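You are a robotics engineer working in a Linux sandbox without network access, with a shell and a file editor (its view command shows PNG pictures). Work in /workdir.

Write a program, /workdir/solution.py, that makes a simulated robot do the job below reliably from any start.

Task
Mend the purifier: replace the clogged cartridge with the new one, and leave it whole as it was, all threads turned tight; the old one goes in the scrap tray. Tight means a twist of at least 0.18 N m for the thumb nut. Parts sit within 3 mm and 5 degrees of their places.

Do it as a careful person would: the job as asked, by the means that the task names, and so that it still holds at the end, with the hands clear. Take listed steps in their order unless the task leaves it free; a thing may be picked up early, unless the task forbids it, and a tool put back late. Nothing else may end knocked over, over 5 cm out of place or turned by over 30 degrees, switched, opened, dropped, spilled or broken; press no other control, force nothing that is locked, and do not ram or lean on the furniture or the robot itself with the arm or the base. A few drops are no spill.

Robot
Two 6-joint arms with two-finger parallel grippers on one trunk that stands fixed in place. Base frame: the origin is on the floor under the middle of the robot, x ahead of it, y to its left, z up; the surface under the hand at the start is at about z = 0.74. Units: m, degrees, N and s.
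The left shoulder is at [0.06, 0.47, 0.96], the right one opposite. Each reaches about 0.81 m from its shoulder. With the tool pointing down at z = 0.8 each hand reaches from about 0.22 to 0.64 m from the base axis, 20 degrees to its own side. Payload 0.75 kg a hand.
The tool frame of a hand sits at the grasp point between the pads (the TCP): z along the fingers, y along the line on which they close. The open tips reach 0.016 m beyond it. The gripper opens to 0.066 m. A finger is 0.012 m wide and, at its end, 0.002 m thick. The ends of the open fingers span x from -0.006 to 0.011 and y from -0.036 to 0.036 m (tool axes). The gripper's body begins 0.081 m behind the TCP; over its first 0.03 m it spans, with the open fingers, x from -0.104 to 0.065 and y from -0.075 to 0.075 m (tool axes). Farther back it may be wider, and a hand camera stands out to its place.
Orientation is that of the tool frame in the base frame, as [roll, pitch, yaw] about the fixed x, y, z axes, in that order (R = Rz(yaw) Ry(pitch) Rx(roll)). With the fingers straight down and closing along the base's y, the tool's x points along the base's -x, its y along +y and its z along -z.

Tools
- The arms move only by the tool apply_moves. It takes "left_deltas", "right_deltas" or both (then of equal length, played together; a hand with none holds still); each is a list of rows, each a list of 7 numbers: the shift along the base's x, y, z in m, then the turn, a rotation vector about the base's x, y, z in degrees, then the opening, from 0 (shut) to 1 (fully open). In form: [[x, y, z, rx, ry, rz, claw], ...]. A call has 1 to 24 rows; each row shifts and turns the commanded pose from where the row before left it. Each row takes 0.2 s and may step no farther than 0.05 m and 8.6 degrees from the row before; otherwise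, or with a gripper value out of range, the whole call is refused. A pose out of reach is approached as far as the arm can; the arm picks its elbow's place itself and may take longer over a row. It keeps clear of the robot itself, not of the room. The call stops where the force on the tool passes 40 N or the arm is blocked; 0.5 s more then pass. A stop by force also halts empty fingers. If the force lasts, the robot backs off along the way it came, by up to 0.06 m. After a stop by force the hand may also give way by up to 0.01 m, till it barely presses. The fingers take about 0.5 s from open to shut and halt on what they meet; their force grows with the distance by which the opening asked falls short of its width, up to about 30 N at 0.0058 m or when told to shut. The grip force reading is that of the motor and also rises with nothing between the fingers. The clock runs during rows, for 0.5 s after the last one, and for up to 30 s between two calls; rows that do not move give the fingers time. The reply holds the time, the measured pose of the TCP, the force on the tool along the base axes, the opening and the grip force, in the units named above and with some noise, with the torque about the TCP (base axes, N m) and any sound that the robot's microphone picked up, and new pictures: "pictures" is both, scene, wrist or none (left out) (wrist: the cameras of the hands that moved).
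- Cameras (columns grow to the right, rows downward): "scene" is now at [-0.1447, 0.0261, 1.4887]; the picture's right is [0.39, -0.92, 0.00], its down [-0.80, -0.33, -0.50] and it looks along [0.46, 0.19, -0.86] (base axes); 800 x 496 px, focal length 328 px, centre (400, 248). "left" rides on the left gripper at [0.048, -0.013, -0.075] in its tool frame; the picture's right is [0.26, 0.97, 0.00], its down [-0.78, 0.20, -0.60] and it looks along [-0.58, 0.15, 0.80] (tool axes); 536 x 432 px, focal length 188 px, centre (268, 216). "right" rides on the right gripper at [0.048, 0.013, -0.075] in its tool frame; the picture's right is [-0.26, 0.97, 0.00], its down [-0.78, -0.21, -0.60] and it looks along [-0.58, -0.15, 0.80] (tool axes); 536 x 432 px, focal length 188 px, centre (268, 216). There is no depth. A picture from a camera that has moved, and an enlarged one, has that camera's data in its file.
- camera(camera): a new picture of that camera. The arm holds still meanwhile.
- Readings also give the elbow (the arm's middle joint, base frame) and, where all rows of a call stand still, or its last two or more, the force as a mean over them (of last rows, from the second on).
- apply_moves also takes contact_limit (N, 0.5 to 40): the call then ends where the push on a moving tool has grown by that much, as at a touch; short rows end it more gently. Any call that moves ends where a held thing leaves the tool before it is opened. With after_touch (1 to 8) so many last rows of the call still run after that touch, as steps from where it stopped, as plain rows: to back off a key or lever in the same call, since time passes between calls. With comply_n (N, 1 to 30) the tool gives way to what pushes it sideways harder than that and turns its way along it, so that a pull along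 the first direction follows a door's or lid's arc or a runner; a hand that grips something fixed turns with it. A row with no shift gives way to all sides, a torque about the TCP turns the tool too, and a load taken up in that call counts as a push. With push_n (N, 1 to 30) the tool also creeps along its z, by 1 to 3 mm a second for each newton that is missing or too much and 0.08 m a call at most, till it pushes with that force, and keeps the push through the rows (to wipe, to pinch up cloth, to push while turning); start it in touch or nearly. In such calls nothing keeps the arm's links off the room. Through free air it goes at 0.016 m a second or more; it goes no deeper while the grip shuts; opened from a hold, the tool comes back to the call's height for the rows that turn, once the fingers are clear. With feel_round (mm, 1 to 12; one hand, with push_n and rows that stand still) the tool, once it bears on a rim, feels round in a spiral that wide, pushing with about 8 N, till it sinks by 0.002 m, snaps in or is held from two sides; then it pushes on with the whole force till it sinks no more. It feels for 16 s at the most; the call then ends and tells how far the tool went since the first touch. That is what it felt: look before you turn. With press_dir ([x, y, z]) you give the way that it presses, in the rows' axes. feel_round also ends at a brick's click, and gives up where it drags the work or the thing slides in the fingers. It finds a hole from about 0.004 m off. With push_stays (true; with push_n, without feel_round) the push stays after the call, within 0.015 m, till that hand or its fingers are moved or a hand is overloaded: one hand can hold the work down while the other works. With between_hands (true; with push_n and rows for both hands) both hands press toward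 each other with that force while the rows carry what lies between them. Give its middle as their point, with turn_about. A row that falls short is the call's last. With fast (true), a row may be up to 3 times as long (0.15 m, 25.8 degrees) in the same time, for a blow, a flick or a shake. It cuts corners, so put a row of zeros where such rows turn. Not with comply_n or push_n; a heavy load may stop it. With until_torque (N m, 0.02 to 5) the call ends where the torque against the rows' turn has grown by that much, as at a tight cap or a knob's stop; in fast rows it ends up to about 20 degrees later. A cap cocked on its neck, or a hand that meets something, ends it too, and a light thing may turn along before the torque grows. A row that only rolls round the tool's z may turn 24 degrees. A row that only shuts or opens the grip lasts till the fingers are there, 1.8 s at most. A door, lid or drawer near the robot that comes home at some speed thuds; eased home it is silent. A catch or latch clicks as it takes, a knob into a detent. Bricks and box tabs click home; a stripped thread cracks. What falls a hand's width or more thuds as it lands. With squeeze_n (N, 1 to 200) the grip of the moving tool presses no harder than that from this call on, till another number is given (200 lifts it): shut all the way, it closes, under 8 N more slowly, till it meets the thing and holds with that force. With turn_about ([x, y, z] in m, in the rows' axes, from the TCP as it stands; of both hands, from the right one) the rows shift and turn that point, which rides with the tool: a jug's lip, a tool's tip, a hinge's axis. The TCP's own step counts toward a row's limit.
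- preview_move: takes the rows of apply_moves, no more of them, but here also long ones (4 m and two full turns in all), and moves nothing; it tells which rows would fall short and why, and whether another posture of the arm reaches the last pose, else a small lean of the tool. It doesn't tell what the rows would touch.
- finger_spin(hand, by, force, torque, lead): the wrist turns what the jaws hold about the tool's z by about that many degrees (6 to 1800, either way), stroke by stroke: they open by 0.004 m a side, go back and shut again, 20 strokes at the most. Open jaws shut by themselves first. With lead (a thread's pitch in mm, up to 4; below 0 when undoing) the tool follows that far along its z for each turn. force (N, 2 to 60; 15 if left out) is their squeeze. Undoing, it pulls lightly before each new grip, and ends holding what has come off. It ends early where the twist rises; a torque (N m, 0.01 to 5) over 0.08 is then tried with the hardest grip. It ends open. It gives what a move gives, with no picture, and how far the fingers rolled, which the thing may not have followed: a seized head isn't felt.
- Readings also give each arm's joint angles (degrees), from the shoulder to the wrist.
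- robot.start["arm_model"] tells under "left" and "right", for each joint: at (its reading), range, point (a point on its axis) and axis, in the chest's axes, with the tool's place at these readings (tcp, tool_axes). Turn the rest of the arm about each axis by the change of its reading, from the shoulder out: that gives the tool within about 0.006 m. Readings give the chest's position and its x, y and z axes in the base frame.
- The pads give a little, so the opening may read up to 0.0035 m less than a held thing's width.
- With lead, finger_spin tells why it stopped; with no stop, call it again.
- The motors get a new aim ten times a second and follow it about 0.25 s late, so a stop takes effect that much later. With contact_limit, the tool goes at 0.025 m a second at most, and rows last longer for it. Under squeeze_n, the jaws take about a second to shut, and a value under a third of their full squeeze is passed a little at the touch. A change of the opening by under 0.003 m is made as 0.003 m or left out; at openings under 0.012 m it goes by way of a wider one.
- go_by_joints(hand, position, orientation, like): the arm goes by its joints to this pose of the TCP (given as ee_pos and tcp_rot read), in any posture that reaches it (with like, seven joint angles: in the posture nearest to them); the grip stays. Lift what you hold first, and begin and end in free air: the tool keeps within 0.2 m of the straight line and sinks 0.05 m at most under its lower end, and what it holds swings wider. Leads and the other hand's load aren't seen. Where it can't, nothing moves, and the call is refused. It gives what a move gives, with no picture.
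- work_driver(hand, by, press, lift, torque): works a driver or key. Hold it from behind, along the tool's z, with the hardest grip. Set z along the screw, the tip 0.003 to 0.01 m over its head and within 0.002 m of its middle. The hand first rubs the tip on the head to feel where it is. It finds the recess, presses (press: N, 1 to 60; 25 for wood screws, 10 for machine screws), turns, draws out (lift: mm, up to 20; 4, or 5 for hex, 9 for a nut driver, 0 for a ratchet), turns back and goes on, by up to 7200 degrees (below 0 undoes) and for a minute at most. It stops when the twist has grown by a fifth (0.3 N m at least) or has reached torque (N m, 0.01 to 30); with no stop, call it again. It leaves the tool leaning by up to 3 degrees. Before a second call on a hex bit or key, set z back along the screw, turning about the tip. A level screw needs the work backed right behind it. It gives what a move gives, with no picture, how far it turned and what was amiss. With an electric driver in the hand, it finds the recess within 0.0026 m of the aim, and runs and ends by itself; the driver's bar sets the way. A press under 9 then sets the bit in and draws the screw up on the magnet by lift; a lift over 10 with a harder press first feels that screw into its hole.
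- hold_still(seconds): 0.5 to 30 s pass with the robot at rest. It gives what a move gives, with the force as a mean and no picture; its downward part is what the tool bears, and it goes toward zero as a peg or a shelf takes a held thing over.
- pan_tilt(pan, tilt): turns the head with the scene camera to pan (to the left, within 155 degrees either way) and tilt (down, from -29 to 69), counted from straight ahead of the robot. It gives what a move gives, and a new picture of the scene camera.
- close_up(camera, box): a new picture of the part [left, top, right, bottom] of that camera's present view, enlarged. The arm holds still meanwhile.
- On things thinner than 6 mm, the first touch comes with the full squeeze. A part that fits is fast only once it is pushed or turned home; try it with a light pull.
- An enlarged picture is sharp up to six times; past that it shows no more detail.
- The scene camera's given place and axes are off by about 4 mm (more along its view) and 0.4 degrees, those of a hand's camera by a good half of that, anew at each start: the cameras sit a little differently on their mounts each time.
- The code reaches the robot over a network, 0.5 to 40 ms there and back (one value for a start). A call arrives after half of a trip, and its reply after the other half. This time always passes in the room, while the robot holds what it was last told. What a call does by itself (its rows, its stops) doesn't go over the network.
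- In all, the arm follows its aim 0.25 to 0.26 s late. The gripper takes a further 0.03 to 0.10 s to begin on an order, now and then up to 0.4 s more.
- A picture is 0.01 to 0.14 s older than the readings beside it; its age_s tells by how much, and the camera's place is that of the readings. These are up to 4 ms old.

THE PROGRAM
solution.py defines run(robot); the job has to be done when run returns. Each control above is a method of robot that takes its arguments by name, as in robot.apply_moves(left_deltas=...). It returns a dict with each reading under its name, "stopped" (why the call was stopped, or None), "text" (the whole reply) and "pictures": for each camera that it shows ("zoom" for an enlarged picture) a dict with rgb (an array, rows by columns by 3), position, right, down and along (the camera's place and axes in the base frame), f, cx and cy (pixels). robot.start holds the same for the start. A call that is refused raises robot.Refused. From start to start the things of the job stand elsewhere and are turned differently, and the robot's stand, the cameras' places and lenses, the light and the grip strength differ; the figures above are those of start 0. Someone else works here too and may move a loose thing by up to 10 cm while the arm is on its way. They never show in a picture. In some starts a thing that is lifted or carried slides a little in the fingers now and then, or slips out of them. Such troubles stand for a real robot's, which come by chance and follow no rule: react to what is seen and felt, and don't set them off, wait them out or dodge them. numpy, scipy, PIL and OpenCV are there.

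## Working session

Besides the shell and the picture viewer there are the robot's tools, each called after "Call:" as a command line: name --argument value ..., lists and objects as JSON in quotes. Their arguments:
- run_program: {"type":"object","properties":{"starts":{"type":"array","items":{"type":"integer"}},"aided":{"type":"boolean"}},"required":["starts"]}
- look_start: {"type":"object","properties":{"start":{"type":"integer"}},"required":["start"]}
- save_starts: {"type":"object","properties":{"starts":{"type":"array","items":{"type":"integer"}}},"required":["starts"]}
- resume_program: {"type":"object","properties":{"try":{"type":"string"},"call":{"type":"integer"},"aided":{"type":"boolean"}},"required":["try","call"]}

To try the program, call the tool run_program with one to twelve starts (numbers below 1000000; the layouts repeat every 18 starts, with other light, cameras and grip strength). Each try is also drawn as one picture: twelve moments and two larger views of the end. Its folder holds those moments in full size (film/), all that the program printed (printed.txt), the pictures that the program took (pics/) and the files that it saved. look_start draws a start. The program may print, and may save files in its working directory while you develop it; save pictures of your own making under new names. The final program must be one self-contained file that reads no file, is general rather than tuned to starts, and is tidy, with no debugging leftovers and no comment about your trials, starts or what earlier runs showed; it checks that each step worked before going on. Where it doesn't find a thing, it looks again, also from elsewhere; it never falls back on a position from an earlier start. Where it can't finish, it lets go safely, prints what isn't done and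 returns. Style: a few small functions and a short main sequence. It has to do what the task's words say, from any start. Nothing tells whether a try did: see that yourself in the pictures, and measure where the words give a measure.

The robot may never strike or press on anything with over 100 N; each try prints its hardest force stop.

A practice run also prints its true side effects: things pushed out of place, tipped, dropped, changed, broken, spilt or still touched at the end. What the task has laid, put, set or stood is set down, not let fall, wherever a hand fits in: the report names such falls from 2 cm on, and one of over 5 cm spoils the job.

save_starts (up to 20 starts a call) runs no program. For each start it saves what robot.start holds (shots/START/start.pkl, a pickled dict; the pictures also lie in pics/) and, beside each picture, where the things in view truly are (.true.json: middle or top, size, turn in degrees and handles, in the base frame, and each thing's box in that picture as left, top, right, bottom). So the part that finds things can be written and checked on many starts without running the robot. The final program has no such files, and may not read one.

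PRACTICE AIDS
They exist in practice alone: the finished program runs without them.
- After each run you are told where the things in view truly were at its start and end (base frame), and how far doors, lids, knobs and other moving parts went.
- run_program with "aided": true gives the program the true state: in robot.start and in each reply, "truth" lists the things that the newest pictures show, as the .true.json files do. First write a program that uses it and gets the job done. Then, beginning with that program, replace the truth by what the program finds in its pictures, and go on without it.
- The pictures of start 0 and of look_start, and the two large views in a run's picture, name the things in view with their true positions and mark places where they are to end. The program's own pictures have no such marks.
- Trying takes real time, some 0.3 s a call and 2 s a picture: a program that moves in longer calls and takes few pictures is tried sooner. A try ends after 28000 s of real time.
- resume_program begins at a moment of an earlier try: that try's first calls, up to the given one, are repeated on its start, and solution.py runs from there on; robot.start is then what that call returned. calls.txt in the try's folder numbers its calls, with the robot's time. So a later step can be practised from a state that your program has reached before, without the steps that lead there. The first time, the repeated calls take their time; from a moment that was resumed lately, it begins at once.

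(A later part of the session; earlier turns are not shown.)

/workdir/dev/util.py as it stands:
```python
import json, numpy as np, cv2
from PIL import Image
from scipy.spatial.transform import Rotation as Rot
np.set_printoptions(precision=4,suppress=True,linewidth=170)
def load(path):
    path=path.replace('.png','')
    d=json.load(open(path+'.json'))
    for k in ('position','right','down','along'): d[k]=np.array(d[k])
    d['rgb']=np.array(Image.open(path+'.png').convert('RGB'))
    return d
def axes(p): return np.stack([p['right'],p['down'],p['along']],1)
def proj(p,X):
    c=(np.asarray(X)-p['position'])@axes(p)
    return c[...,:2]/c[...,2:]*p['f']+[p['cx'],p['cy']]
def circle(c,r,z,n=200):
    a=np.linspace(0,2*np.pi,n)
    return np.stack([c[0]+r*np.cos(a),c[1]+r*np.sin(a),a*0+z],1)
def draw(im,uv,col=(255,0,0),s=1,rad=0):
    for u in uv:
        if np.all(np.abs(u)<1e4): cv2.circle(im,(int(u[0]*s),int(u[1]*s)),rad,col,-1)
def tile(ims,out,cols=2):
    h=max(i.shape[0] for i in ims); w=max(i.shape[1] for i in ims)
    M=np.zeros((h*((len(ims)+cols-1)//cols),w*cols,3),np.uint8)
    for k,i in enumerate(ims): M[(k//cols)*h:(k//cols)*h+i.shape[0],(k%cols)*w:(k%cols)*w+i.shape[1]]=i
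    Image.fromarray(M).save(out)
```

```bash
cd /workdir && cat part2.py
```

```text
class View:
    """A hand camera's picture, with the camera's calibrated place."""

    def __init__(self, arm, picture):
        self.arm, self.rgb, self.width = arm, picture["rgb"], arm.width
        self.f, self.centre = picture["f"], np.array([picture["cx"], picture["cy"]]) - 0.5
        R = camera_axes(picture) @ arm.eye_axes.T
        self.read = arm.read = arm.ik(picture["position"] - R @ arm.given_eye, R, arm.read)
        self.place()
        self.find_edges()

    def find_edges(self):
        self.log = np.log(cv2.GaussianBlur(self.rgb.astype(np.float32), (0, 0), 1.0) + 15)
        self.slopes = [cv2.Sobel(self.log, -1, *order) / 8 for order in ((1, 0), (0, 1))]

    def coarse(self, X, size):
        """This view, shrunk so that a pixel spans at least this size at X."""
        shrink, view = min((X - self.eye) @ self.axes[:, 2] / self.f / size, 1.0), copy.copy(self)
        view.rgb = cv2.resize(self.rgb, None, fx=max(shrink, 0.05), fy=max(shrink, 0.05), interpolation=cv2.INTER_AREA)
        view.f, view.centre = self.f * shrink, (self.centre + 0.5) * shrink - 0.5
        view.find_edges()
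        return view

    def place(self):
        self.tcp, self.tool = self.arm.fk(self.read + self.arm.offsets)[:2]
        self.eye, self.axes = self.tcp + self.tool @ self.arm.eye, self.tool @ self.arm.eye_axes

    def pixel(self, X):
        seen = (X - self.eye) @ self.axes
        return seen[..., :2] / np.maximum(seen[..., 2:], 1e-3) * self.f + self.centre

    def sample(self, image, uv):
        uv = uv.astype(np.float32)
        return cv2.remap(image, uv[..., 0], uv[..., 1], cv2.INTER_LINEAR)

    def edge(self, uv, normal):
        """Colour change across an edge, for rows of pixels with one normal to a row."""
        gx, gy = (self.sample(slope, uv) for slope in self.slopes)
        return np.linalg.norm(gx * normal[:, None, :1] + gy * normal[:, None, 1:], axis=-1)

    def shows(self, X):
        """Which points lie in the picture and not behind a finger."""
        uv = self.pixel(X)
        shown = np.all((uv > 3) & (uv < np.array(self.rgb.shape[1::-1]) - 4), axis=-1)
        for side in (1, -1):
            start, end = (((P - self.tcp) @ self.tool) * [1, side, 1] - [0, self.width / 2, 0] for P in (X, self.eye))
            a, b = (P @ FINGER_PLANES[:, :3].T + FINGER_PLANES[:, 3] - 0.0008 for P in (start, end))
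            share = a / (a - b + 1e-12)
            enter = np.where(a > b, share, 0).max(-1).clip(0)
            leave = np.where(a < b, share, 1).min(-1)
            shown &= enter >= leave
        return shown


FINGER = np.array([(8.7, 0, 16), (-1, 0, 16), (8.7, 2.6, 16), (-1, 2.6, 16), (-26, 6, -50), (-26, 30, -50),
                   (22, 6, -45), (22, 29, -45), (33, 6, -55), (33, 30, -55), (-26, 6, -74), (22, 6, -72),
                   (-26, 34, -74), (22, 34, -72)]) / 1000
FINGER_PLANES = ConvexHull(FINGER).equations


class Shape:
    """A round thing: solid cylinders (radius, foot, top) and the rims (radius, height) that show as edges."""

    def __init__(self, solids, rims, sides=()):
        self.solids, self.rims, self.sides = (
            np.reshape(rows, (-1, size)) / 1000 for rows, size in ((solids, 3), (rims, 2), (sides, 3)))

    def under(self, other, height):
        """This shape with another one set on it at that height."""
        return Shape(*(1000 * np.r_[mine, its + height * (np.arange(its.shape[1]) > 0)] for mine, its in
                       ((self.solids, other.solids), (self.rims, other.rims), (self.sides, other.sides))))

    def hides(self, P, eye):
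        d = eye - P
        hidden = np.zeros(len(P), bool)
        for radius, foot, top in self.solids:
            t0, t1 = np.sort([(foot + 2e-4 - P[:, 2]) / d[:, 2], (top - 2e-4 - P[:, 2]) / d[:, 2]], 0).clip(0, 1)
            t = np.clip(-(P * d)[:, :2].sum(1) / (d * d)[:, :2].sum(1), t0, t1)
            hidden |= (t1 > t0) & (np.linalg.norm((P + t[:, None] * d)[:, :2], axis=1) < radius - 2e-4)
        return hidden

    def outline(self, eye):
        """Points and directions of the edges that show from this eye, in the thing's own axes."""
        P, T = [], []
        for radius, height in self.rims:
            a = np.linspace(0, 2 * np.pi, int(24 + radius * 2500), endpoint=False)
            P.append(np.c_[radius * np.cos(a), radius * np.sin(a), 0 * a + height])
            T.append(np.c_[-np.sin(a), np.cos(a), 0 * a])
        for radius, foot, top in self.sides:
            z = np.arange(foot + 0.001, top, 0.003)
            for a in np.arctan2(eye[1], eye[0]) + np.array([1, -1]) * np.arccos(min(1, radius / np.hypot(*eye[:2]))):
                P.append(np.c_[0 * z + radius * np.cos(a), 0 * z + radius * np.sin(a), z])
                T.append(np.tile(UP, (len(z), 1)))
        P, T = np.concatenate(P), np.concatenate(T)
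        keep = ~self.hides(P, eye)
        return P[keep], T[keep]


def trace(view, shape, p, R, cover=None):
    """The shape's visible edge points at this pose, their pixels and their normals in the picture."""
    P, T = shape.outline((view.eye - p) @ R)
    X, T = P @ R.T + p, T @ R.T
    keep = view.shows(X)
    if cover:
        keep &= ~cover[0].hides((X - cover[1]) @ cover[2], (view.eye - cover[1]) @ cover[2])
    return with_normals(view, X[keep], T[keep])


def with_normals(view, X, T):
    uv = view.pixel(X)
    along = unit(view.pixel(X + 1e-4 * T) - uv + 1e-12)
    return X, uv, np.c_[-along[:, 1], along[:, 0]]


def best_shifts(view, uv, normal, reach):
    """Scores and shifts in the picture, in pixels, that lay these edge points best on real edges."""
    steps = np.linspace(-reach, reach, 2 * int(min(reach, 20)) + 3)
    shifts = np.stack(np.meshgrid(steps, steps), -1).reshape(-1, 2)
    strength = view.edge(uv[::2, None] + shifts, normal[::2])
    score = (strength / (strength + 0.04)).mean(0).reshape(len(steps), -1)
    score = (score * (score == ndimage.maximum_filter(score, 5))).ravel()
    return [(score[best], shifts[best]) for best in np.argsort(-score)[:3]]


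def edge_offsets(view, uv, normal, spread):
    """How far the nearest real edge lies from each point, and how much to trust it."""
    steps = np.arange(-2.5 * spread - 1, 2.5 * spread + 1.1, 0.5)
    strength = view.edge(uv[:, None] + steps[:, None] * normal[:, None], normal)
    a, b, c = strength[:, :-2], strength[:, 1:-1], strength[:, 2:]
    peak = (b > a) & (b >= c)
    offset = np.where(peak, steps[1:-1] + 0.25 * (a - c) / np.minimum(a - 2 * b + c, -1e-9), 0)
    weight = peak * b ** 2 / (b ** 2 + 0.03 ** 2) * np.exp(-0.5 * (offset / spread) ** 2)
    weight /= np.maximum(weight.sum(1, keepdims=True), 1)
    return (weight * offset).sum(1) / (weight.sum(1) + 1e-9), weight.sum(1)


def refine(view, shape, pose, guess, slack, spreads, cover=None):
    """Pull a pose onto the picture's edges; slack is how far its place and tilt may be from the guess."""
    p, R = pose
    for spread in spreads:
        X, uv, normal = trace(view, shape, p, R, cover)
        if len(X) < 20:
            return 0.0, *guess
        offset, weight = edge_offsets(view, uv, normal, spread)
        moves = list(np.eye(3)) + [np.cross(axis, X - p) for axis in R.T[:2]]
        J = np.stack([((view.pixel(X + 1e-5 * move) - uv) * normal).sum(1) / 1e-5 for move in moves], 1)
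        gone = np.r_[p - guess[0], (rotvec(R @ guess[1].T) @ R)[:2]]
        A = J.T * weight / spread ** 2 * min(1, 60 / len(X))
        step = np.linalg.solve(A @ J + np.diag(slack ** -2.0), A @ offset - gone / slack ** 2)
        p, R = p + step[:3], turn(R[:, :2] @ step[3:]) @ R
    return weight.mean(), p, R


def fit(view, shape, p, R=np.eye(3), reach=0.01, depth=0.003, tilt=0.001, cover=None):
    """Quality, foot point and axes of a shape that stands within reach of this pose and about at its level."""
    level = UP if view.tool[2, 2] < -0.7 else view.tool[:, 2]
    height = shape.rims[:, 1].mean()
    middle = p + R[:, 2] * height
    coarse, fine = view.coarse(middle, 0.001), view.coarse(middle, 0.00025)
    ray = middle - view.eye
    scale = ray @ view.axes[:, 2] / coarse.f
    slack = np.r_[0.03 + (depth - 0.03) * np.abs(level), tilt * np.ones(2)]
    counts = np.round(slack[3:] * height / 0.003).astype(int)
    starts, fits = [], []
    for leans in itertools.product(*(np.linspace(-t, t, 2 * n + 1) * (n > 0) for t, n in zip(slack[3:], counts))):
        axes = turn(R[:, :2] @ leans) @ R
        X, uv, normal = trace(coarse, shape, middle - axes[:, 2] * height, axes, cover)
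        for score, shift in best_shifts(coarse, uv, normal, reach / scale) if len(X) >= 20 else []:
            moved = ray + view.axes[:, :2] @ shift * scale
            starts.append((score, view.eye + moved * (ray @ level) / (moved @ level) - axes[:, 2] * height, axes))
    for _, *start in sorted(starts, key=lambda start: -start[0])[:3]:
        start = refine(coarse, shape, start, (p, R), slack, (2, 2, 1.5, 1, 1, 0.7), cover)[1:]
        fits.append(refine(fine, shape, start, (p, R), slack, (3, 2, 1.5, 1, 1), cover))
    return max(fits, key=lambda found: found[0], default=(0.0, p, R))


def calibrate_camera(arm):
    """Find where the camera sits on the hand, from the outlines of the open fingertips."""
    p, R = arm.pose
    view = arm.look(p + 0.008 * R[:, 2], 0.031)
    lines = [((8.7, 0, 16), (-9.6, 0, 0)), ((-0.9, 0, 16), (-7.8, 2.1, -22)), ((8.7, 2.6, 16), (4.5, 9.3, -22))]
    share = np.linspace(0.08, 0.92, 14)[:, None]
    P = np.concatenate([((a + share * d) / 1000 + [0, arm.width / 2, 0]) * [1, s, 1] for s in (1, -1) for a, d in lines])
    T = np.repeat([unit(np.multiply(d, [1, s, 1])) for s in (1, -1) for _, d in lines], len(share), 0)
    for spread in (0, 10, 6, 4, 3, 2, 1.5, 1):
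        X, uv, normal = with_normals(view, P @ view.tool.T + view.tcp, T @ view.tool.T)
        if spread:
            offset, weight = edge_offsets(view, uv, normal, spread)
            weight = weight * view.edge((uv + offset[:, None] * normal)[:, None], normal)[:, 0].clip(0, 0.1) * 10
        else:
            offset, weight = normal @ best_shifts(view, uv, normal, 40)[0][1], np.ones(len(X))
        J = np.stack([((view.pixel(X - 1e-5 * axis) - uv) * normal).sum(1) / 1e-5 for axis in view.tool.T], 1)
        arm.eye = arm.eye + np.linalg.solve(J.T * weight @ J + np.eye(3) * 1e5, J.T * weight @ offset)
        view.place()
    return weight.mean()


def calibrate_joints(arm, sights):
    """Find the joint offsets under which all these sights show one upright purifier on the table."""
    seen = [(view.read, (p + 0.13 * R[:, 2] - view.tcp) @ view.tool, R[:, 2] @ view.tool) for view, p, R in sights]

    def misfit(x):
        errors = [x[:6] / np.radians([1.0, 1.0, 1.0, 3.0, 3.0, 2.0]), [(x[8] - TABLE) / 0.003]]
        for read, top, axis in seen:
            p, R = arm.fk(read + x[:6])[:2]
            errors += [(p + R @ top - x[6:] - 0.13 * UP) / 0.0004, (R @ axis)[:2] / 0.002]
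        return np.concatenate(errors)

    x = least_squares(misfit, np.r_[arm.offsets, sights[0][1]], loss="soft_l1", x_scale=0.01).x
    arm.offsets = x[:6]
    for view, _, _ in sights:
        view.place()
    return x[6:]


CLOSED = [(62, 0, 19), (59, 0, 22), (29, 22, 130.5), (27.5, 130, 132), (14, 137, 147)]
FOOT = Shape(CLOSED, [(62, 19), (59, 22)])
HEAD = Shape(CLOSED, [(29, 122), (29, 130.5), (4.2, 147)], [(29, 122, 130.5)])
WHOLE = FOOT.under(HEAD, 0)
ARC = np.linspace(0, np.pi, 17)
SPOUT = np.r_[[(14.5, 46, z) for z in range(30, 105, 10)],
              np.c_[43.5 - 29 * np.cos(ARC), 46 + 0 * ARC, 111 + 26.5 * np.sin(ARC)]] / 1000


def fit_whole(view, near):
    """The closed purifier as seen through a camera whose tilt is not known yet."""
    foot, head = (fit(view, shape, near, reach=0.03, depth=0.01)[1] for shape in (FOOT, HEAD))
    pose = foot, align(UP, head + 0.13 * UP - foot)
    return refine(view, WHOLE, pose, pose, np.array([0.02, 0.02, 0.02, 0.1, 0.1]), (5, 4, 3, 3, 2, 2, 1.5, 1, 1, 1))


def find_spout(views, foot):
    """The spout's path from the purifier's foot: the turn at which edges run along it rather than across."""
    def score(path):
        X, T, total = path + foot, unit(np.gradient(path, axis=0)), 0.0
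        for view in views:
            keep = view.shows(X) & ~WHOLE.hides(path, view.eye - foot)
            if keep.any():
                _, uv, normal = with_normals(view, X[keep], T[keep])
                half = 0.004 * view.f / ((X[keep] - view.eye) @ view.axes[:, 2:])
                band = uv[:, None] + normal[:, None] * (half * np.linspace(-1, 1, 13))[..., None]
                along = (view.edge(band, normal) - view.edge(band, normal[:, ::-1] * [1, -1])).mean(1)
                total += (along / (np.abs(along) + 0.05)).sum()
        return total

    return max((SPOUT @ turn(UP * yaw).T for yaw in np.radians(np.arange(0, 360, 3))), key=score)


CELL = 0.005
GRID = np.stack(np.meshgrid(np.arange(0.15, 0.7, CELL), np.arange(-0.6, 0.6, CELL), [TABLE], indexing="ij"), -1)[:, :, 0]


def from_above(view, height=0.0):
    """Which cells show at this height, and how much redder, bluer and lighter than the table they are."""
    X = GRID + UP * height
    shown = view.shows(X)
    red, green, blue = np.moveaxis(view.sample(view.log, view.pixel(X)), -1, 0)
    tint = np.stack([red - green, blue - green, green])
    if not shown.any():
        return shown, *tint
    wood = shown & (tint[1] <= np.percentile(tint[1][shown], 45))
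    return shown, *(tint - np.median(tint[:, wood], axis=1)[:, None, None])


def blur(values, shown, size):
    return ndimage.gaussian_filter(1.0 * values * shown, size / CELL) / (ndimage.gaussian_filter(1.0 * shown, size / CELL) + 1e-3)


def patches(view, radius, height):
    """Points of the table over which something of about this size stands out, the clearest first."""
    shown, red, blue, light = from_above(view, height)
    odd = ((np.abs(blue) > 0.14) | (light < -0.7)) & (red < 0.25)
    score = (blur(odd, shown, 0.5 * radius) - blur(odd, shown, 1.5 * radius)) * shown
    peaks = (score == ndimage.maximum_filter(score, 7)) & (score > 0.2)
    return GRID[peaks][np.argsort(-score[peaks])]


def room_on_table(views):
    """For each cell, how far the bare table reaches around it."""
    bare = np.zeros(GRID.shape[:2], bool)
    for view in views:
        shown, red, blue, light = from_above(view)
        bare |= shown & (blur(red, shown, 0.005) < 0.05) & (np.abs(blur(blue, shown, 0.004)) < 0.12) & (light > -0.6)
    return ndimage.distance_transform_edt(np.pad(ndimage.binary_opening(bare), 1))[1:-1, 1:-1] * CELL


def tray_middle(view):
    """The middle of the red tray's floor, and how much of the tray shows around it."""
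    shown, red, _, _ = from_above(view, 0.02)
    inside = ndimage.distance_transform_edt(ndimage.binary_closing(shown & (red > 0.25))) * CELL
    best = np.unravel_index(ndimage.gaussian_filter(inside, 2).argmax(), inside.shape)
    return GRID[best] + UP * 0.004, inside[best]
```

```bash
cd /workdir && cat part3.py && cat harness.py && cat dev/log.sh
```

```text
BASE = Shape([(62, 0, 19), (59, 0, 22), (35, 22, 30), (4, 30, 142)], [(62, 19), (59, 22)])
NUT = Shape([(8.5, 0, 5), (13.5, 5, 15)], [(13.7, 14), (12.9, 15), (4.25, 15), (13.7, 4.5)], [(13.9, 5, 14)])
HOUSING = Shape([(29, 0, 108.5), (27.5, 108, 110)], [(29, 100), (29, 108.5), (27.5, 110), (4.75, 110), (29, 0)],
                [(29, 0, 108.5)])
BLOCK = Shape([(20, 0, 22)], [(20, 22), (20, 0), (4.75, 20.5), (6.25, 22)], [(20, 0, 22)])
RING = Shape([(17, 0, 8)], [(17, 8), (17, 0), (5.8, 8)])
CARTRIDGE = Shape([(20, 0, 6), (19, 6, 54), (20, 54, 60)],
                  [(20, 60), (20, 54), (20, 6), (20, 0), (6.25, 60), (6.25, 0)], [(19.5, 6, 54)])
LOOKOUTS = [(0.31, 0.10, 0.0), (0.36, 0.22, 0.2), (0.33, 0.34, 0.0), (0.40, 0.40, 0.1), (0.28, 0.22, -0.1)]
MEETING = np.array([0.31, 0.0, 1.03])
SEEN = 0.42


class Part:
    """A part: its height on the purifier, the height at which the pads take it, and where it is now."""

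    def __init__(self, name, shape, seat, hold, pad_x=0.003):
        self.name, self.shape, self.seat, self.hold = name, shape, seat, hold
        self.radius, _, self.height = shape.solids.max(0)
        self.width, self.opening = 2 * self.radius, min(2 * self.radius + 0.016, OPEN)
        self.pad = np.array([pad_x, 0.0, 0.010])
        self.foot, self.axes, self.spot = None, np.eye(3), None
        self.in_hand, self.lean = None, 0.0

    @property
    def middle(self):
        return self.foot + self.axes[:, 2] * self.height / 2

    @property
    def lying(self):
        return abs(self.axes[2, 2]) < 0.5

    def tcp(self, R):
        return self.foot + self.axes[:, 2] * self.hold - R @ self.pad

    def flip(self):
        self.foot, self.axes = self.foot + self.axes[:, 2] * self.height, self.axes * [1, -1, -1]

    def ride(self, arm):
        """Take the pose that the hand gives it."""
        p, R = arm.pose
        self.foot, self.axes = p + R @ self.in_hand[0], R @ self.in_hand[1]

    def sit_in(self, arm):
        p, R = arm.pose
        self.in_hand = (self.foot - p) @ R, R.T @ self.axes


class Bench:
    """What is known of the table and the things on it."""

    def __init__(self, robot):
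        self.arms = [Arm(robot, "left"), Arm(robot, "right")]
        self.body = Part("purifier", FOOT, 0.0, 0.0)
        self.nut = Part("thumb nut", NUT, 0.132, 0.013, pad_x=0.0)
        self.housing = Part("housing with its lid", HOUSING, 0.022, 0.094)
        self.block = Part("carbon block", BLOCK, 0.098, 0.0115)
        self.ring = Part("centring ring", RING, 0.090, 0.010)
        self.old = Part("clogged cartridge", CARTRIDGE, 0.030, 0.045)
        self.new = Part("new cartridge", CARTRIDGE, 0.030, 0.045)
        self.stack = [self.old, self.ring, self.block, self.housing, self.nut]
        self.loose = []
        self.worker = self.spout = self.room = self.tray = None
        self.lean = 0.0

    def nearest_arm(self, p):
        return min(self.arms, key=lambda arm: np.linalg.norm(p - arm.points[1]))

    def other(self, arm):
        return self.arms[arm is self.arms[0]]

    def holder(self, part):
        return next((arm for arm in self.arms if arm.load is part), None)

    def shape(self):
        """The purifier with the parts that are on it now; the nut, which travels on its thread, only hides."""
        shape = BASE
        for part in self.stack:
            shape = shape.under(Shape([(14, 0, 25)], []) if part is self.nut else part.shape, part.seat)
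        return shape

    def obstacles(self):
        """Upright cylinders as x, y, radius and top."""
        rows = [(*self.body.foot[:2], radius, TABLE + top) for radius, _, top in self.shape().solids]
        rows += [(x, y, 0.008, z + 0.005) for x, y, z in self.spout[8::2] + self.body.foot]
        rows += [(*part.middle[:2], part.radius + 0.015 * part.lying, part.foot[2] + part.height) for part in self.loose]
        return np.array(rows)


def hand_points(opening):
    """Points on the fingers and on the underside of the gripper's body, in tool axes."""
    finger = np.concatenate([np.linspace(FINGER[a], FINGER[b], 7) for a, b in ((2, 9), (3, 5), (0, 8), (1, 4), (5, 9))])
    finger = finger + [0, opening / 2, 0]
    x, y = np.meshgrid(np.linspace(-0.104, 0.065, 11), np.linspace(-0.075, 0.075, 10))
    return np.r_[finger, finger * [1, -1, 1], np.c_[x.ravel(), y.ravel(), np.full(x.size, -0.078)]]


def posture(bench, arm, part, point, lean, rise=0.06, headings=None):
    """The margin and the tool axes of the best way to bring the pads to this point and lift them from it."""
    if headings is None:
        headings = arm.bearing(point) + np.radians(np.arange(-135, 136, 15))
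    R = np.array([tool_axes(heading, lean) for heading in headings])
    p = point - R @ part.pad
    things = bench.obstacles()
    things = things[np.linalg.norm(things[:, :2] - point[:2], axis=1) > 0.02]
    X = (hand_points(part.opening) @ R.transpose(0, 2, 1) + p[:, None])[:, :, None]
    clear = np.maximum(np.linalg.norm(X[..., :2] - things[:, :2], axis=-1) - things[:, 2], X[..., 2] - things[:, 3])
    spare = np.minimum(arm.spare_reach(p, R), arm.spare_reach(p + UP * rise, R))
    awkward = np.abs((headings - arm.bearing(point) + np.pi) % (2 * np.pi) - np.pi)
    margin = np.minimum(clear.min((1, 2)), spare + 0.01).clip(max=0.025) - 0.003 * awkward - (awkward > 2.6)
    return margin.max(), R[margin.argmax()]


def rod_posture(bench, part, lean):
    point = bench.body.foot + UP * (part.seat + part.hold)
    return posture(bench, bench.worker, part, point, lean, ROD + 0.01 - part.seat)


def free_spot(bench, part, lean, booked=()):
    """The place on the bare table where the working hand has the most room for this part."""
    arm, best = bench.worker, (-1.0, None)
    others = [(other, other.middle) for other in bench.loose] + [(other, other.spot) for other in booked]
    for spot, room in zip(GRID[::2, ::2].reshape(-1, 3), bench.room[::2, ::2].ravel()):
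        margins = [0.025, room - part.radius - 0.015, spot[0] - 0.225, 0.25 * (0.60 - spot[0]),
                   np.linalg.norm(spot - arm.points[1]) - 0.31]
        for other, place in others:
            gap = 0.055 if {part, other} == {bench.housing, bench.block} else 0.02
            margins.append(np.linalg.norm((spot - place)[:2]) - part.radius - other.radius - gap)
        penalty = 0.02 * np.linalg.norm(spot - arm.points[1])
        if min(margins) - penalty > max(best[0], -0.03):
            margin = min(*margins, posture(bench, arm, part, spot + UP * part.hold, lean, 0.165)[0])
            best = max(best, (margin - penalty, spot), key=lambda option: option[0])
    if best[0] < -0.025:
        raise Trouble(f"there is no room for the {part.name}")
    return best[1]


def wide_views(bench, arm, near=None, count=len(LOOKOUTS)):
    """Pictures of the table from one place after another, the first from over this point."""
    poses = [(np.array([x, y * arm.sign, 1.06]), tool_axes(0, lean)) for x, y, lean in LOOKOUTS[:count]]
    if near is not None:
        R = tool_axes(arm.bearing(near))
        poses.insert(0, (arm.within_reach(np.r_[near[:2], 1.03] + 0.02 * R[:, 0], R), R))
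    for p, R in poses:
        arm.travel(p, R)
        yield arm.look()


def lies(part, point):
    """The poses in which a part may rest over this point of the table, each with the slack of its tilt."""
    yield point + UP * 0.004, np.eye(3), 0.003
    if part.shape is CARTRIDGE:
        for heading in np.radians(np.arange(0, 180, 30)):
            axis = np.array([np.cos(heading), np.sin(heading), 0])
            yield point + UP * part.radius - axis * part.height / 2, np.c_[UP, np.cross(axis, UP), axis], (0.2, 0.003)


def find(bench, part):
    """Search the table for a part, with one hand's camera and then the other's; the arm that found it."""
    first = bench.arms[0] if part.foot is None else bench.nearest_arm(part.foot)
    known = [other for other in [bench.body] + bench.loose if other is not part and other.foot is not None]
    for arm in (first, bench.other(first)):
        bench.other(arm).withdraw()
        for view in wide_views(bench, arm, part.foot):
            points = [point for point in patches(view, part.radius, min(part.height / 2, 0.03))
                      if all(np.linalg.norm((point - other.middle)[:2]) > other.radius + 0.015 for other in known)]
            for point in points[:4]:
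                close = arm.look(point + UP * 0.03, part.radius + 0.04)
                quality, foot, axes = max((fit(close, part.shape, p, R, 0.025, 0.008, tilt) for p, R, tilt in lies(part, point)),
                                          key=lambda found: found[0])
                if quality > 0.6:
                    part.foot, part.axes = foot, axes
                    return arm
    raise Trouble(f"the {part.name} is nowhere to be seen")


def find_tray(bench):
    for arm in bench.arms[::-1]:
        for view in wide_views(bench, arm, bench.tray):
            middle, inside = tray_middle(view)
            if inside > 0.045:
                bench.tray = middle
                return arm.withdraw()
        arm.withdraw()
    raise Trouble("the scrap tray is nowhere to be seen")


def calibrate(bench, arm):
    """Look at the closed purifier from four sides and fit the arm's joint offsets to what shows."""
    foot, views = bench.body.foot, []
    for back, side, height in ((0.07, 0.0, 0.27), (0.04, 0.6, 0.22), (0.04, -0.6, 0.22), (0.03, 0.0, 0.2)):
        R = tool_axes(arm.bearing(foot) + side)
        p = arm.within_reach(foot + UP * height + (back + 0.02) * R[:, 0], R)
        arm.travel(p, R)
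        arm.play([[0, 0, 0, 0, 0, 0, arm.claw]])
        views.append(arm.look([foot + UP * 0.02, foot + UP * 0.13], 0.07))
        sights = [(view, *fit_whole(view, foot)) for view in views]
        sights = [(view, p, R) for view, quality, p, R in sights if quality > 0.5]
        if sights:
            foot = calibrate_joints(arm, sights)
        for view in views:
            view.place()
    if len(sights) < 2:
        raise Trouble("the purifier does not show clearly")
    return foot, views


def survey(bench):
    """Calibrate both arms on the purifier, then find the free table, the tray and the new cartridge."""
    for arm in sorted(bench.arms, key=lambda arm: -arm.sign * arm.pose[0][1]):
        arm.withdraw()
    for arm in bench.arms:
        calibrate_camera(arm)
    find(bench, bench.body)
    bench.worker = bench.nearest_arm(bench.body.foot)
    for arm in (bench.other(bench.worker), bench.worker):
        bench.other(arm).withdraw()
        foot, views = calibrate(bench, arm)
    bench.body.foot, bench.spout = foot, find_spout(views, foot)
    bench.nut.foot = foot + UP * bench.nut.seat
    leans = np.radians([0, 6, 12, 18, 24])
    bench.lean = max(leans, key=lambda lean: min(rod_posture(bench, bench.housing, lean)[0], 0.012) - 0.001 * lean)
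    bench.room = room_on_table(list(wide_views(bench, bench.worker, count=3)))
    bench.worker.withdraw()
    find_tray(bench)
    find(bench, bench.new)
    bench.loose.append(bench.new)


def see_purifier(bench, reach=0.006):
    """Correct the purifier's place at the height of the rod's tip; it slides easily."""
    arm, body, cover = bench.worker, bench.body, None
    if arm.load:
        arm.load.ride(arm)
        cover = arm.load.shape, arm.load.foot, arm.load.axes
    view = arm.look([body.foot + UP * 0.02, body.foot + UP * 0.08], 0.06)
    quality, foot, axes = fit(view, bench.shape(), body.foot, reach=reach, depth=0.002, tilt=0.004, cover=cover)
    if quality > SEEN:
        body.foot = foot + (axes[:, 2] - UP) * 0.13
        for part in bench.stack:
            part.foot = np.r_[body.foot[:2], part.foot[2] if part is bench.nut else body.foot[2] + part.seat]
    return quality > SEEN


def see(bench, arm, part, reach, depth=0.003, tilt=0.003):
    """Correct a part's pose from a new picture; false if it is not there."""
    if part in bench.stack and part is not bench.nut:
        return see_purifier(bench, reach)
    view = arm.look([part.foot, part.foot + part.axes[:, 2] * part.height], part.radius + reach)
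    quality, foot, axes = fit(view, part.shape, part.foot, part.axes, reach, depth, tilt)
    if quality > SEEN:
        part.foot, part.axes = foot, axes
    return quality > SEEN


def see_held(bench, arm):
    """Measure how the load sits between the fingers; it may have slid."""
    part = arm.load
    part.ride(arm)
    if see(bench, arm, part, 0.004, 0.003, 0.15 * part.height):
        part.sit_in(arm)


def close_on(bench, arm, part):
    """Shut the fingers and make sure by their gap that they hold this part."""
    arm.grip(0)
    if not -0.0045 < arm.width - part.width < 0.002:
        raise Trouble(f"the fingers missed the {part.name}")
    part.sit_in(arm)
    part.in_hand[0][1] = -part.in_hand[1][1, 2] * part.hold
    arm.load = part
    for group in (bench.stack, bench.loose):
        if part in group:
            group.remove(part)


def let_go(arm):
    part, arm.load = arm.load, None
    part.ride(arm)
    arm.grip(part.opening)


def grasp_posture(bench, arm, part):
    if part in bench.stack:
        part.lean = bench.lean
        return rod_posture(bench, part, part.lean)[1]
    if not part.lying:
        part.lean = bench.lean * (arm is bench.worker and part is not bench.nut)
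        return posture(bench, arm, part, part.foot + UP * part.hold, part.lean)[1]
    part.lean, axis = 0.0, part.axes[:, 2]
    heading = np.arctan2(axis[1], axis[0])
    R = posture(bench, arm, part, part.middle, 0.0, headings=heading + np.array([0, np.pi]))[1]
    if R[:, 0] @ axis > 0:
        part.flip()
    return R


def pick(bench, arm, part):
    """Come down on a part, looking at it on the way, take it and lift it clear."""
    on_rod = part in bench.stack
    if on_rod:
        part.foot = bench.body.foot + UP * part.seat
    arm.grip(part.opening)
    for back, reach in ((0.10, 0.025), (0.032, 0.006)):
        R = grasp_posture(bench, arm, part)
        arm.travel(arm.within_reach(part.tcp(R) - back * R[:, 2], R), R)
        if not see(bench, arm, part, reach, tilt=(0.1, 0.003) if part.lying else 0.003):
            find(bench, bench.body if on_rod else part)
            raise Trouble(f"the {part.name} was not where it had been")
    R = grasp_posture(bench, arm, part) if part.lying else R
    for back in (0.016, 0.0):
        arm.go(part.tcp(R) - back * R[:, 2], R, step=0.006)
    close_on(bench, arm, part)
    rise = ROD + 0.01 - part.seat if on_rod else 0.03
    arm.go(arm.pose[0] + UP * rise, R, step=0.008, touch=True)


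def hand_over(bench, giver):
    """Pass a cartridge to the other hand, which takes it by the free end; that hand."""
    part, taker = giver.load, bench.other(giver)
    across = abs(part.in_hand[1][2, 2]) < 0.5
    toward = np.array([0.0, giver.sign, 0.0])
    taker.withdraw()
    taker.grip(OPEN)
    sideways = [tool_axes(-arm.sign * np.pi / 2, np.pi / 2) @ turn(UP * arm.sign * roll)
                for arm, roll in ((giver, -np.pi / 2), (taker, np.pi))]
< truncated lines 329-388 >
...h.nut):
        part.spot = free_spot(bench, part, bench.lean * (part is not bench.nut), booked)
        booked.append(part)


def make_ready(bench, part):
    """Stand a cartridge that lies on its side, or that is out of reach, before the working hand."""
    if not part.lying and posture(bench, bench.worker, part, part.foot + UP * part.hold, bench.lean)[0] > 0:
        return
    arm = bench.nearest_arm(part.foot)
    bench.other(arm).withdraw()
    pick(bench, arm, part)
    arm = hand_over(bench, arm)
    if arm is not bench.worker:
        hand_over(bench, arm)
    set_down(bench, bench.worker, free_spot(bench, part, 0.0))


def scrap(bench, part):
    """Stand the old cartridge in the tray, with whichever hand reaches there."""
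    arm = bench.holder(part)
    if arm is not bench.nearest_arm(bench.tray):
        arm = hand_over(bench, arm)
    for view in wide_views(bench, arm, bench.tray - 0.06 * unit((bench.tray - arm.points[1]) * [1, 1, 0])):
        middle, inside = tray_middle(view)
        if inside > 0.04:
            bench.tray = middle
            set_down(bench, arm, middle)
            return arm.withdraw()
    raise Trouble("the scrap tray is nowhere to be seen")


def over_rod(bench, R, stages):
    """Bring the load's hole over the rod, down through these heights of its foot; the tool axes for it."""
    arm, part = bench.worker, bench.worker.load
    arm.travel(arm.within_reach(bench.body.foot + UP * (ROD + 0.025) - R @ part.in_hand[0], R), R)
    see_held(bench, arm)
    R = upright(part, R)
    for height, reach in zip(stages, (0.025, 0.004, 0.004)):
        if not see_purifier(bench, reach):
            raise Trouble("the purifier was not where it had been")
        arm.go(bench.body.foot + UP * height - R @ part.in_hand[0], R, step=0.006)
    return R


def thread(bench, part):
    """Slide the held part down the rod to its seat, feeling for the hole where it catches."""
    arm = bench.worker
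    catch = ROD - 0.094 * (part is bench.housing)
    R = over_rod(bench, rod_posture(bench, part, part.lean)[1], (ROD + 0.014, catch + 0.012, catch + 0.005))
    seat = bench.body.foot + UP * part.seat
    for _ in range(5):
        if lower(arm, seat, R, 0.008) < 0.003:
            break
        arm.play([[0, 0, 0, 0, 0, 0, 0]] * 3, push_n=6, feel_round=4, press_dir=[0, 0, -1])
        part.ride(arm)
        seat = np.r_[part.foot[:2], seat[2]]
    else:
        raise Trouble(f"the {part.name} does not go down the rod")
    arm.move(arm.pose[0], R, touch=True)
    let_go(arm)
    bench.stack.append(part)
    arm.go(arm.pose[0] + UP * max(0.04, TABLE + ROD + 0.025 - arm.pose[0][2]), R, step=0.012)
    if not see_purifier(bench):
        raise Trouble(f"the {part.name} does not sit on the purifier")


def grip_nut(bench, twist):
    """Roll the open hand to this twist, centre it on the nut and close it."""
    arm, nut = bench.worker, bench.nut
    arm.roll(twist - arm.twist)
    see_purifier(bench)
    see(bench, arm, nut, 0.003, 0.002)
    R = tool_axes(arm.bearing(nut.foot) + np.radians(twist))
    arm.settle(nut.tcp(R), R, tries=4)
    arm.grip(0)
    if not -0.0045 < arm.width - nut.width < 0.002:
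        raise Trouble("the fingers missed the thumb nut")
    return R


def hover_over_nut(bench):
    arm, nut = bench.worker, bench.nut
    R = tool_axes(arm.bearing(nut.foot))
    arm.grip(nut.opening)
    arm.travel(arm.within_reach(nut.tcp(R) + UP * 0.05, R), R)
    if not see_purifier(bench, 0.025):
        find(bench, bench.body)
        raise Trouble("the purifier was not where it had been")
    arm.go(nut.tcp(R) + UP * 0.014, R, step=0.008)
    arm.go(nut.tcp(R), R, step=0.006)


def unscrew(bench):
    """Turn the nut off, stroke by stroke, till it follows a light pull."""
    arm, nut = bench.worker, bench.nut
    hover_over_nut(bench)
    for _ in range(16):
        R = grip_nut(bench, -160)
        nut.sit_in(arm)
        arm.roll(320)
        nut.foot = nut.foot + UP * 0.0011
        if nut.foot[2] > bench.body.foot[2] + ROD - 0.0025:
            p, R = arm.pose[0], tool_axes(arm.bearing(nut.foot) + np.radians(arm.twist))
            arm.move(p + UP * 0.009, R, step=0.004, touch=True)
            if arm.pose[0][2] - p[2] > 0.006:
                arm.load = nut
                bench.stack.remove(nut)
                return
            arm.move(p, R, touch=True)
        arm.grip(nut.opening)
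    raise Trouble("the thumb nut does not come off")


def start_nut(bench, nut):
    """Set the held nut on the rod's tip and give it its first turn."""
    arm = bench.worker
    R = over_rod(bench, tool_axes(arm.bearing(bench.body.foot) + np.radians(160)), (ROD + 0.01, ROD + 0.004))
    lower(arm, bench.body.foot + UP * ROD, R, 0.01)
    arm.roll(-160 - arm.twist, step=12)
    let_go(arm)
    nut.axes = np.eye(3)
    bench.stack.append(nut)


def tighten(bench):
    arm, nut = bench.worker, bench.nut
    for _ in range(16):
        grip_nut(bench, 160)
        near = nut.foot[2] < bench.body.foot[2] + nut.seat + 0.0025
        if not arm.roll(-160 - arm.twist, step=6 if near else 23, until_torque=0.2):
            for _ in range(20):
                if arm.reply[arm.side + "_moment"][2] > 0.3 or arm.twist < -170:
                    break
                arm.roll(-2)
            arm.grip(nut.opening)
            return
        nut.foot = nut.foot - UP * 0.0011
        arm.grip(nut.opening)
    raise Trouble("the thumb nut does not get tight")


def recover(bench, part):
    """After a mishap: note where a lost part must have gone, and get the empty hands clear."""
    for arm in bench.arms:
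        if arm.load and arm.width < arm.load.width - 0.006:
            let_go(arm)
            on_rod = np.linalg.norm((part.foot - bench.body.foot)[:2]) < 0.008 and part.foot[2] < TABLE + ROD
            (bench.stack if on_rod else bench.loose).append(part)
            part.foot, part.axes = np.r_[part.foot[:2], TABLE + part.seat * on_rod], np.eye(3)
        if not arm.load:
            arm.grip(max(part.opening, arm.width))
        p, R = arm.pose
        arm.move(arm.within_reach(p - 0.05 * R[:, 2], R), R, step=0.012, touch=True)


def persist(bench, part, step):
    """Run a step, and try it again after a mishap."""
    for _ in range(4):
        try:
            return step()
        except Trouble as trouble:
            print("Trying again:", trouble)
            recover(bench, part)
    raise Trouble(f"gave up on the {part.name}")


def carry(bench, part, deliver):
    def step():
        if not bench.holder(part):
            if part is bench.nut and part in bench.stack:
                unscrew(bench)
            else:
                if part.shape is CARTRIDGE and part in bench.loose:
                    make_ready(bench, part)
                pick(bench, bench.worker, part)
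        deliver(bench, part)
    persist(bench, part, step)


def mend(bench):
    survey(bench)
    persist(bench, bench.new, lambda: make_ready(bench, bench.new))
    bench.other(bench.worker).withdraw()
    book_spots(bench)
    for part in (bench.nut, bench.housing, bench.block, bench.ring):
        carry(bench, part, park)
    carry(bench, bench.old, scrap)
    for part in (bench.new, bench.ring, bench.block, bench.housing):
        carry(bench, part, thread)
    carry(bench, bench.nut, start_nut)
    tighten(bench)


def run(robot):
    bench = Bench(robot)
    try:
        mend(bench)
    except Trouble as trouble:
        print("Not finished:", trouble)
    for arm in bench.arms:
        arm.withdraw()


import pickle, json, time, os, traceback, builtins
np.set_printoptions(precision=4,suppress=True,linewidth=190)
OUT=open('out.txt','w')
def say(*a):
    builtins.print(*a,file=OUT); OUT.flush()
def print(*a):
    builtins.print(*[str(x)[:110] for x in a]); say('!!',*a)
class Spy:
    def __init__(s,robot,tape=None):
        s.r=robot; s.Refused=robot.Refused; s.n=0; s.old=tape or []; s.start=s.old[0][2] if tape else robot.start
        s.truth=s.start.get('truth'); s.tape=[('start',{},s.start)]; s.cpu=time.process_time()
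    def __getattr__(s,name):
        def f(**kw):
            cpu=time.process_time()-s.cpu; s.n+=1
            if s.n<len(s.old):
                assert s.old[s.n][0]==name,(s.n,name,s.old[s.n][0]); r=s.old[s.n][2]
            else: r=getattr(s.r,name)(**kw)
            s.tape.append((name,kw,r)); s.cpu=time.process_time()
            if r.get('truth'): s.truth=r['truth']
            side=kw.get('hand') or ('left' if 'left_deltas' in kw else 'right' if 'right_deltas' in kw else None)
            slow=f'cpu={cpu:.1f}' if cpu>1.5 else ''
            if side:
                extra=r['text'].split('clock:')[0].strip(); arm=ARMS[side]
                opts={k:v for k,v in kw.items() if 'deltas' not in k and k!='hand'}
                q=np.radians(r[side+'_joint angles'])[JOINTS]; p=np.array(r[side+'_ee_pos']); p=(p+arm.fk(q+arm.offsets)[0]-arm.fk(q)[0]-[0,0,TABLE])*1000
                say(f"   #{s.n} t={r['clock']} {side[0]} p={p.round(1).tolist()} F={r[side+'_wrist_force']} Mz={r[side+'_moment'][2]} j4={r[side+'_joint angles'][3]} j7={r[side+'_joint angles'][6]} w={r[side+'_width']}",opts or '',(r['stopped'] or '').split(' (the readings')[0],extra if extra not in('done','') else '',[(k,v) for k,v in r.items() if k!='text' and isinstance(v,(str,list)) and not k.startswith(('left','right','chest','stopped','truth','head'))] or '',slow)
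            else: say(f"   #{s.n} {name}",slow)
            return r
        return f
VIEWS=[]; ARMS={}; FITS=[]
_init=View.__init__
def _view(s,arm,pic):
    _init(s,arm,pic); s.n=arm.robot.n
    VIEWS.append(dict(n=s.n,side=arm.side,pic=pic,width=arm.width,offsets=arm.offsets.copy(),eye=arm.eye.copy(),read=s.read,truth=arm.robot.truth))
View.__init__=_view
_ainit=Arm.__init__
def _arm(s,robot,side): ARMS[side]=s; _ainit(s,robot,side)
Arm.__init__=_arm
mm=lambda v:(np.asarray(v)*1000).round(1).tolist()
_fit=fit; QUIET=[0]
def fit(view,shape,p,R=np.eye(3),reach=0.01,depth=0.003,tilt=0.001,cover=None):
    out=_fit(view,shape,p,R,reach,depth,tilt,cover)
    FITS.append(dict(n=view.n,shape=(shape.solids,shape.rims,shape.sides),p=p,R=R,args=(reach,depth,tilt),cover=cover and ((cover[0].solids,cover[0].rims,cover[0].sides),cover[1],cover[2]),out=out))
    if not QUIET[0]: say(f'      fit@{view.n} q={out[0]:.2f} moved={mm(out[1]-p)} at={mm(out[1]-[0,0,TABLE])} axis={mm(out[2][:,2])}')
    return out
def _wrap(name,show=False,quiet=False):
    f=globals()[name]
    def g(*a,**k):
        if not quiet: say(f'> {name}',*[getattr(x,'name',None) or getattr(x,'side','') if isinstance(x,(Part,Arm)) else '' for x in a])
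        QUIET[0]+=quiet
        try: r=f(*a,**k)
        finally: QUIET[0]-=quiet
        if show: say(f'< {name}',show(r,*a))
        return r
    globals()[name]=g
def tru(name):
    return [(t['name'],t.get('centre'),t.get('yaw'),t.get('tilt')) for t in ARMS['left'].robot.truth or [] if t['name'] in name]
for _n in 'find_tray survey pick hand_over set_down scrap thread unscrew start_nut tighten recover see_held'.split(): _wrap(_n)
_wrap('find',lambda r,b,p:(p.foot,p.axes[:,2]))
_wrap('fit_whole',lambda r,v,n:(v.n,round(r[0],2),r[1],r[2][:,2]),True)
_wrap('calibrate',lambda r,b,a:(r[0],np.degrees(a.offsets)))
_wrap('calibrate_camera',lambda r,a:(r,mm(a.eye-a.given_eye)))
_wrap('free_spot',lambda r,b,p,*_:(r,np.degrees(b.lean)))
_wrap('tray_middle',lambda r,v:r)
_wrap('lower',lambda r,a,foot,*_:(mm(r),mm(foot-[0,0,TABLE]),mm(a.load.in_hand[0])))
_wrap('over_rod',lambda r,b,*_:(mm(b.worker.pose[0]+b.worker.pose[1]@b.worker.load.in_hand[0]-b.body.foot),tru(('thumb nut','new cartridge','purifier base'))))
_wrap('close_on',lambda r,b,a,p:(mm(p.in_hand[0]),mm(p.in_hand[1][:,2])))
_wrap('grip_nut',lambda r,b,t:(mm(b.worker.pose[0]-b.nut.tcp(r)),mm(b.nut.foot-b.body.foot),tru(('thumb nut','purifier base'))))
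_run=run
def run(robot):
    tape=None
    if os.path.exists('/workdir/resume.txt'):
        name,n=open('/workdir/resume.txt').read().split(); tape=pickle.load(open(f'/workdir/runs/{name}/views.pkl','rb'))[2][:int(n)+1]
    robot=Spy(robot,tape)
    try: _run(robot)
    except Exception: say(traceback.format_exc()); print('ERR',traceback.format_exc()[-100:])
    finally: pickle.dump((VIEWS,robot.start,robot.tape,FITS),open('views.pkl','wb'))
#!/bin/bash
# log.sh RUN FROM TO
sed -n "$2,$3p" /workdir/runs/$1/out.txt | grep -v -E '^   #[0-9]+ (close_up|camera) *$' | sed -E 's/np.float64//g; s/ +$//; s/, /,/g; s/^ +//; s/purifier base/pb/g; s/thumb nut/nut/g' | cut -c1-${4:-200}
```

```bash
cd /workdir && sed -n '/^def hand_over/,/^def make_ready/p' part3.py; cat dev/lib.py; cat dev/fo.py; nproc
```

```text
def hand_over(bench, giver):
    """Pass a cartridge to the other hand, which takes it by the free end; that hand."""
    part, taker = giver.load, bench.other(giver)
    across = abs(part.in_hand[1][2, 2]) < 0.5
    toward = np.array([0.0, giver.sign, 0.0])
    taker.withdraw()
    taker.grip(OPEN)
    sideways = [tool_axes(-arm.sign * np.pi / 2, np.pi / 2) @ turn(UP * arm.sign * roll)
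                for arm, roll in ((giver, -np.pi / 2), (taker, np.pi))]
    R = tool_axes(giver.sign * np.pi / 2) if across else sideways[0]
    R = align(R @ part.in_hand[1][:, 2], toward) @ R
    giver.travel(MEETING - toward * part.height / 2 - R @ part.in_hand[0], R)
    part.ride(giver)
    part.flip()
    for back, reach, depth in ((0.11, 0.03, 0.02), (0.06, 0.008, 0.005), (0.032, 0.005, 0.003)):
        R = align(sideways[1][:, 2], -part.axes[:, 2]) @ sideways[1]
        taker.go(part.tcp(R) - back * R[:, 2], R)
        if not see(bench, taker, part, reach, depth, 0.05):
            raise Trouble(f"the {taker.side} hand does not see the {part.name} that it is to take")
    for back in (0.016, 0.0):
        taker.go(part.tcp(R) - back * R[:, 2], R, step=0.006)
    close_on(bench, taker, part)
    giver.load, part.lean = None, 0.0
    giver.grip(OPEN)
    p, R = giver.pose
    giver.go(p - 0.07 * R[:, 2], R, step=0.012)
    giver.withdraw()
    return taker


def upright(part, R):
    """These tool axes, turned so that the held part stands straight."""
    return align(R @ part.in_hand[1][:, 2], UP) @ R


def lower(arm, foot, R, beyond):
    """Let the load down in short steps till something bears it; how far above this point its foot is then."""
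    goal = foot - R @ arm.load.in_hand[0]
    for z in np.arange(arm.pose[0][2] - 0.004, goal[2] - beyond, -0.004):
        if not arm.move(np.r_[goal[:2], z], R, touch=True) or arm.pose[0][2] - z > 0.0028:
            break
    return arm.pose[0][2] - goal[2]


def set_down(bench, arm, spot):
    """Stand the load on this spot, let go, and look that it stands."""
    part = arm.load
    R = posture(bench, arm, part, spot + UP * part.hold, part.lean)[1]
    arm.travel(spot + UP * 0.035 - R @ part.in_hand[0], R)
    see_held(bench, arm)
    R = upright(part, R)
    arm.go(spot + UP * 0.009 - R @ part.in_hand[0], R, step=0.007)
    lower(arm, spot, R, 0.016)
    arm.move(arm.pose[0], R, touch=True)
    let_go(arm)
    part.axes = np.eye(3)
    bench.loose.append(part)
    arm.go(arm.pose[0] - 0.045 * R[:, 2], R, step=0.01)
    if not see(bench, arm, part, 0.006):
        raise Trouble(f"the {part.name} does not stand where it was put")


def park(bench, part):
    set_down(bench, bench.worker, bench.block.foot + UP * bench.block.height if part is bench.ring else part.spot)


def book_spots(bench):
    booked = []
    for part in (bench.block, bench.housing, bench.nut):
        part.spot = free_spot(bench, part, bench.lean * (part is not bench.nut), booked)
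        booked.append(part)


def make_ready(bench, part):
import sys, pickle, numpy as np, cv2
sys.path.insert(0,'/workdir/dev')
from util import tile
np.set_printoptions(precision=4,suppress=True,linewidth=170)
def source(*parts):
    g={}
    exec(compile(''.join(open('/workdir/'+p).read() for p in parts),'sol','exec'),g)
    return g
class Fake:
    def __init__(s,start): s.start=start
def views(g,run):
    V,start=pickle.load(open('/workdir/runs/'+run+'/views.pkl',"rb"))[:2]
    out={}
    for v in V:
        a=g['Arm'](Fake(start),v['side']); a.offsets=v['offsets']; a.eye=v['eye']; a.read=v['read']; a.width=v['width']
        w=g['View'](a,v['pic']); w.truth=v['truth']; w.n=v['n']; out[v['n']]=w
    return out,start
def overlay(g,w,items,s=2):
    im=cv2.resize(w.rgb,None,fx=s,fy=s,interpolation=cv2.INTER_CUBIC)
    for it,col in zip(items,[(255,0,0),(0,255,0),(255,0,255),(0,255,255),(255,255,0)]*3):
        X,uv,n=g['trace'](w,*it)
        for u in uv: cv2.circle(im,(int((u[0]+.5)*s),int((u[1]+.5)*s)),1,col,-1)
    cv2.putText(im,str(getattr(w,'n','')),(5,25),0,0.8,(255,255,0),2)
    return im
def shape_of(g,s):
    return g['Shape'](*[1000*np.array(x) for x in s])
def fits(run):
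    return pickle.load(open('/workdir/runs/'+run+'/views.pkl',"rb"))[3]
def shrunk(g,w,k):
    import copy
    v=copy.copy(w); v.rgb=cv2.resize(w.rgb,None,fx=1/k,fy=1/k,interpolation=cv2.INTER_AREA); v.f=w.f/k; v.centre=(w.centre+.5)/k-.5
    v.log=np.log(cv2.GaussianBlur(v.rgb.astype(np.float32),(0,0),1.0)+15); v.slopes=[cv2.Sobel(v.log,-1,*o)/8 for o in ((1,0),(0,1))]
    return v
# fo.py RUN COLS SCALE n... : overlay the logged fits
from lib import *
g=source('part1.py','part2.py'); run=sys.argv[1]
W,start=views(g,run); F=fits(run); ims=[]
for n in map(int,sys.argv[4:]):
    fs=sorted([f for f in F if f['n']==n],key=lambda f:-f['out'][0])[:2]
    ims.append(overlay(g,W[n],[(shape_of(g,f['shape']),f['out'][1],f['out'][2]) for f in fs],float(sys.argv[3])))
tile(ims,'/workdir/pics/a.png',int(sys.argv[2]))
2
```

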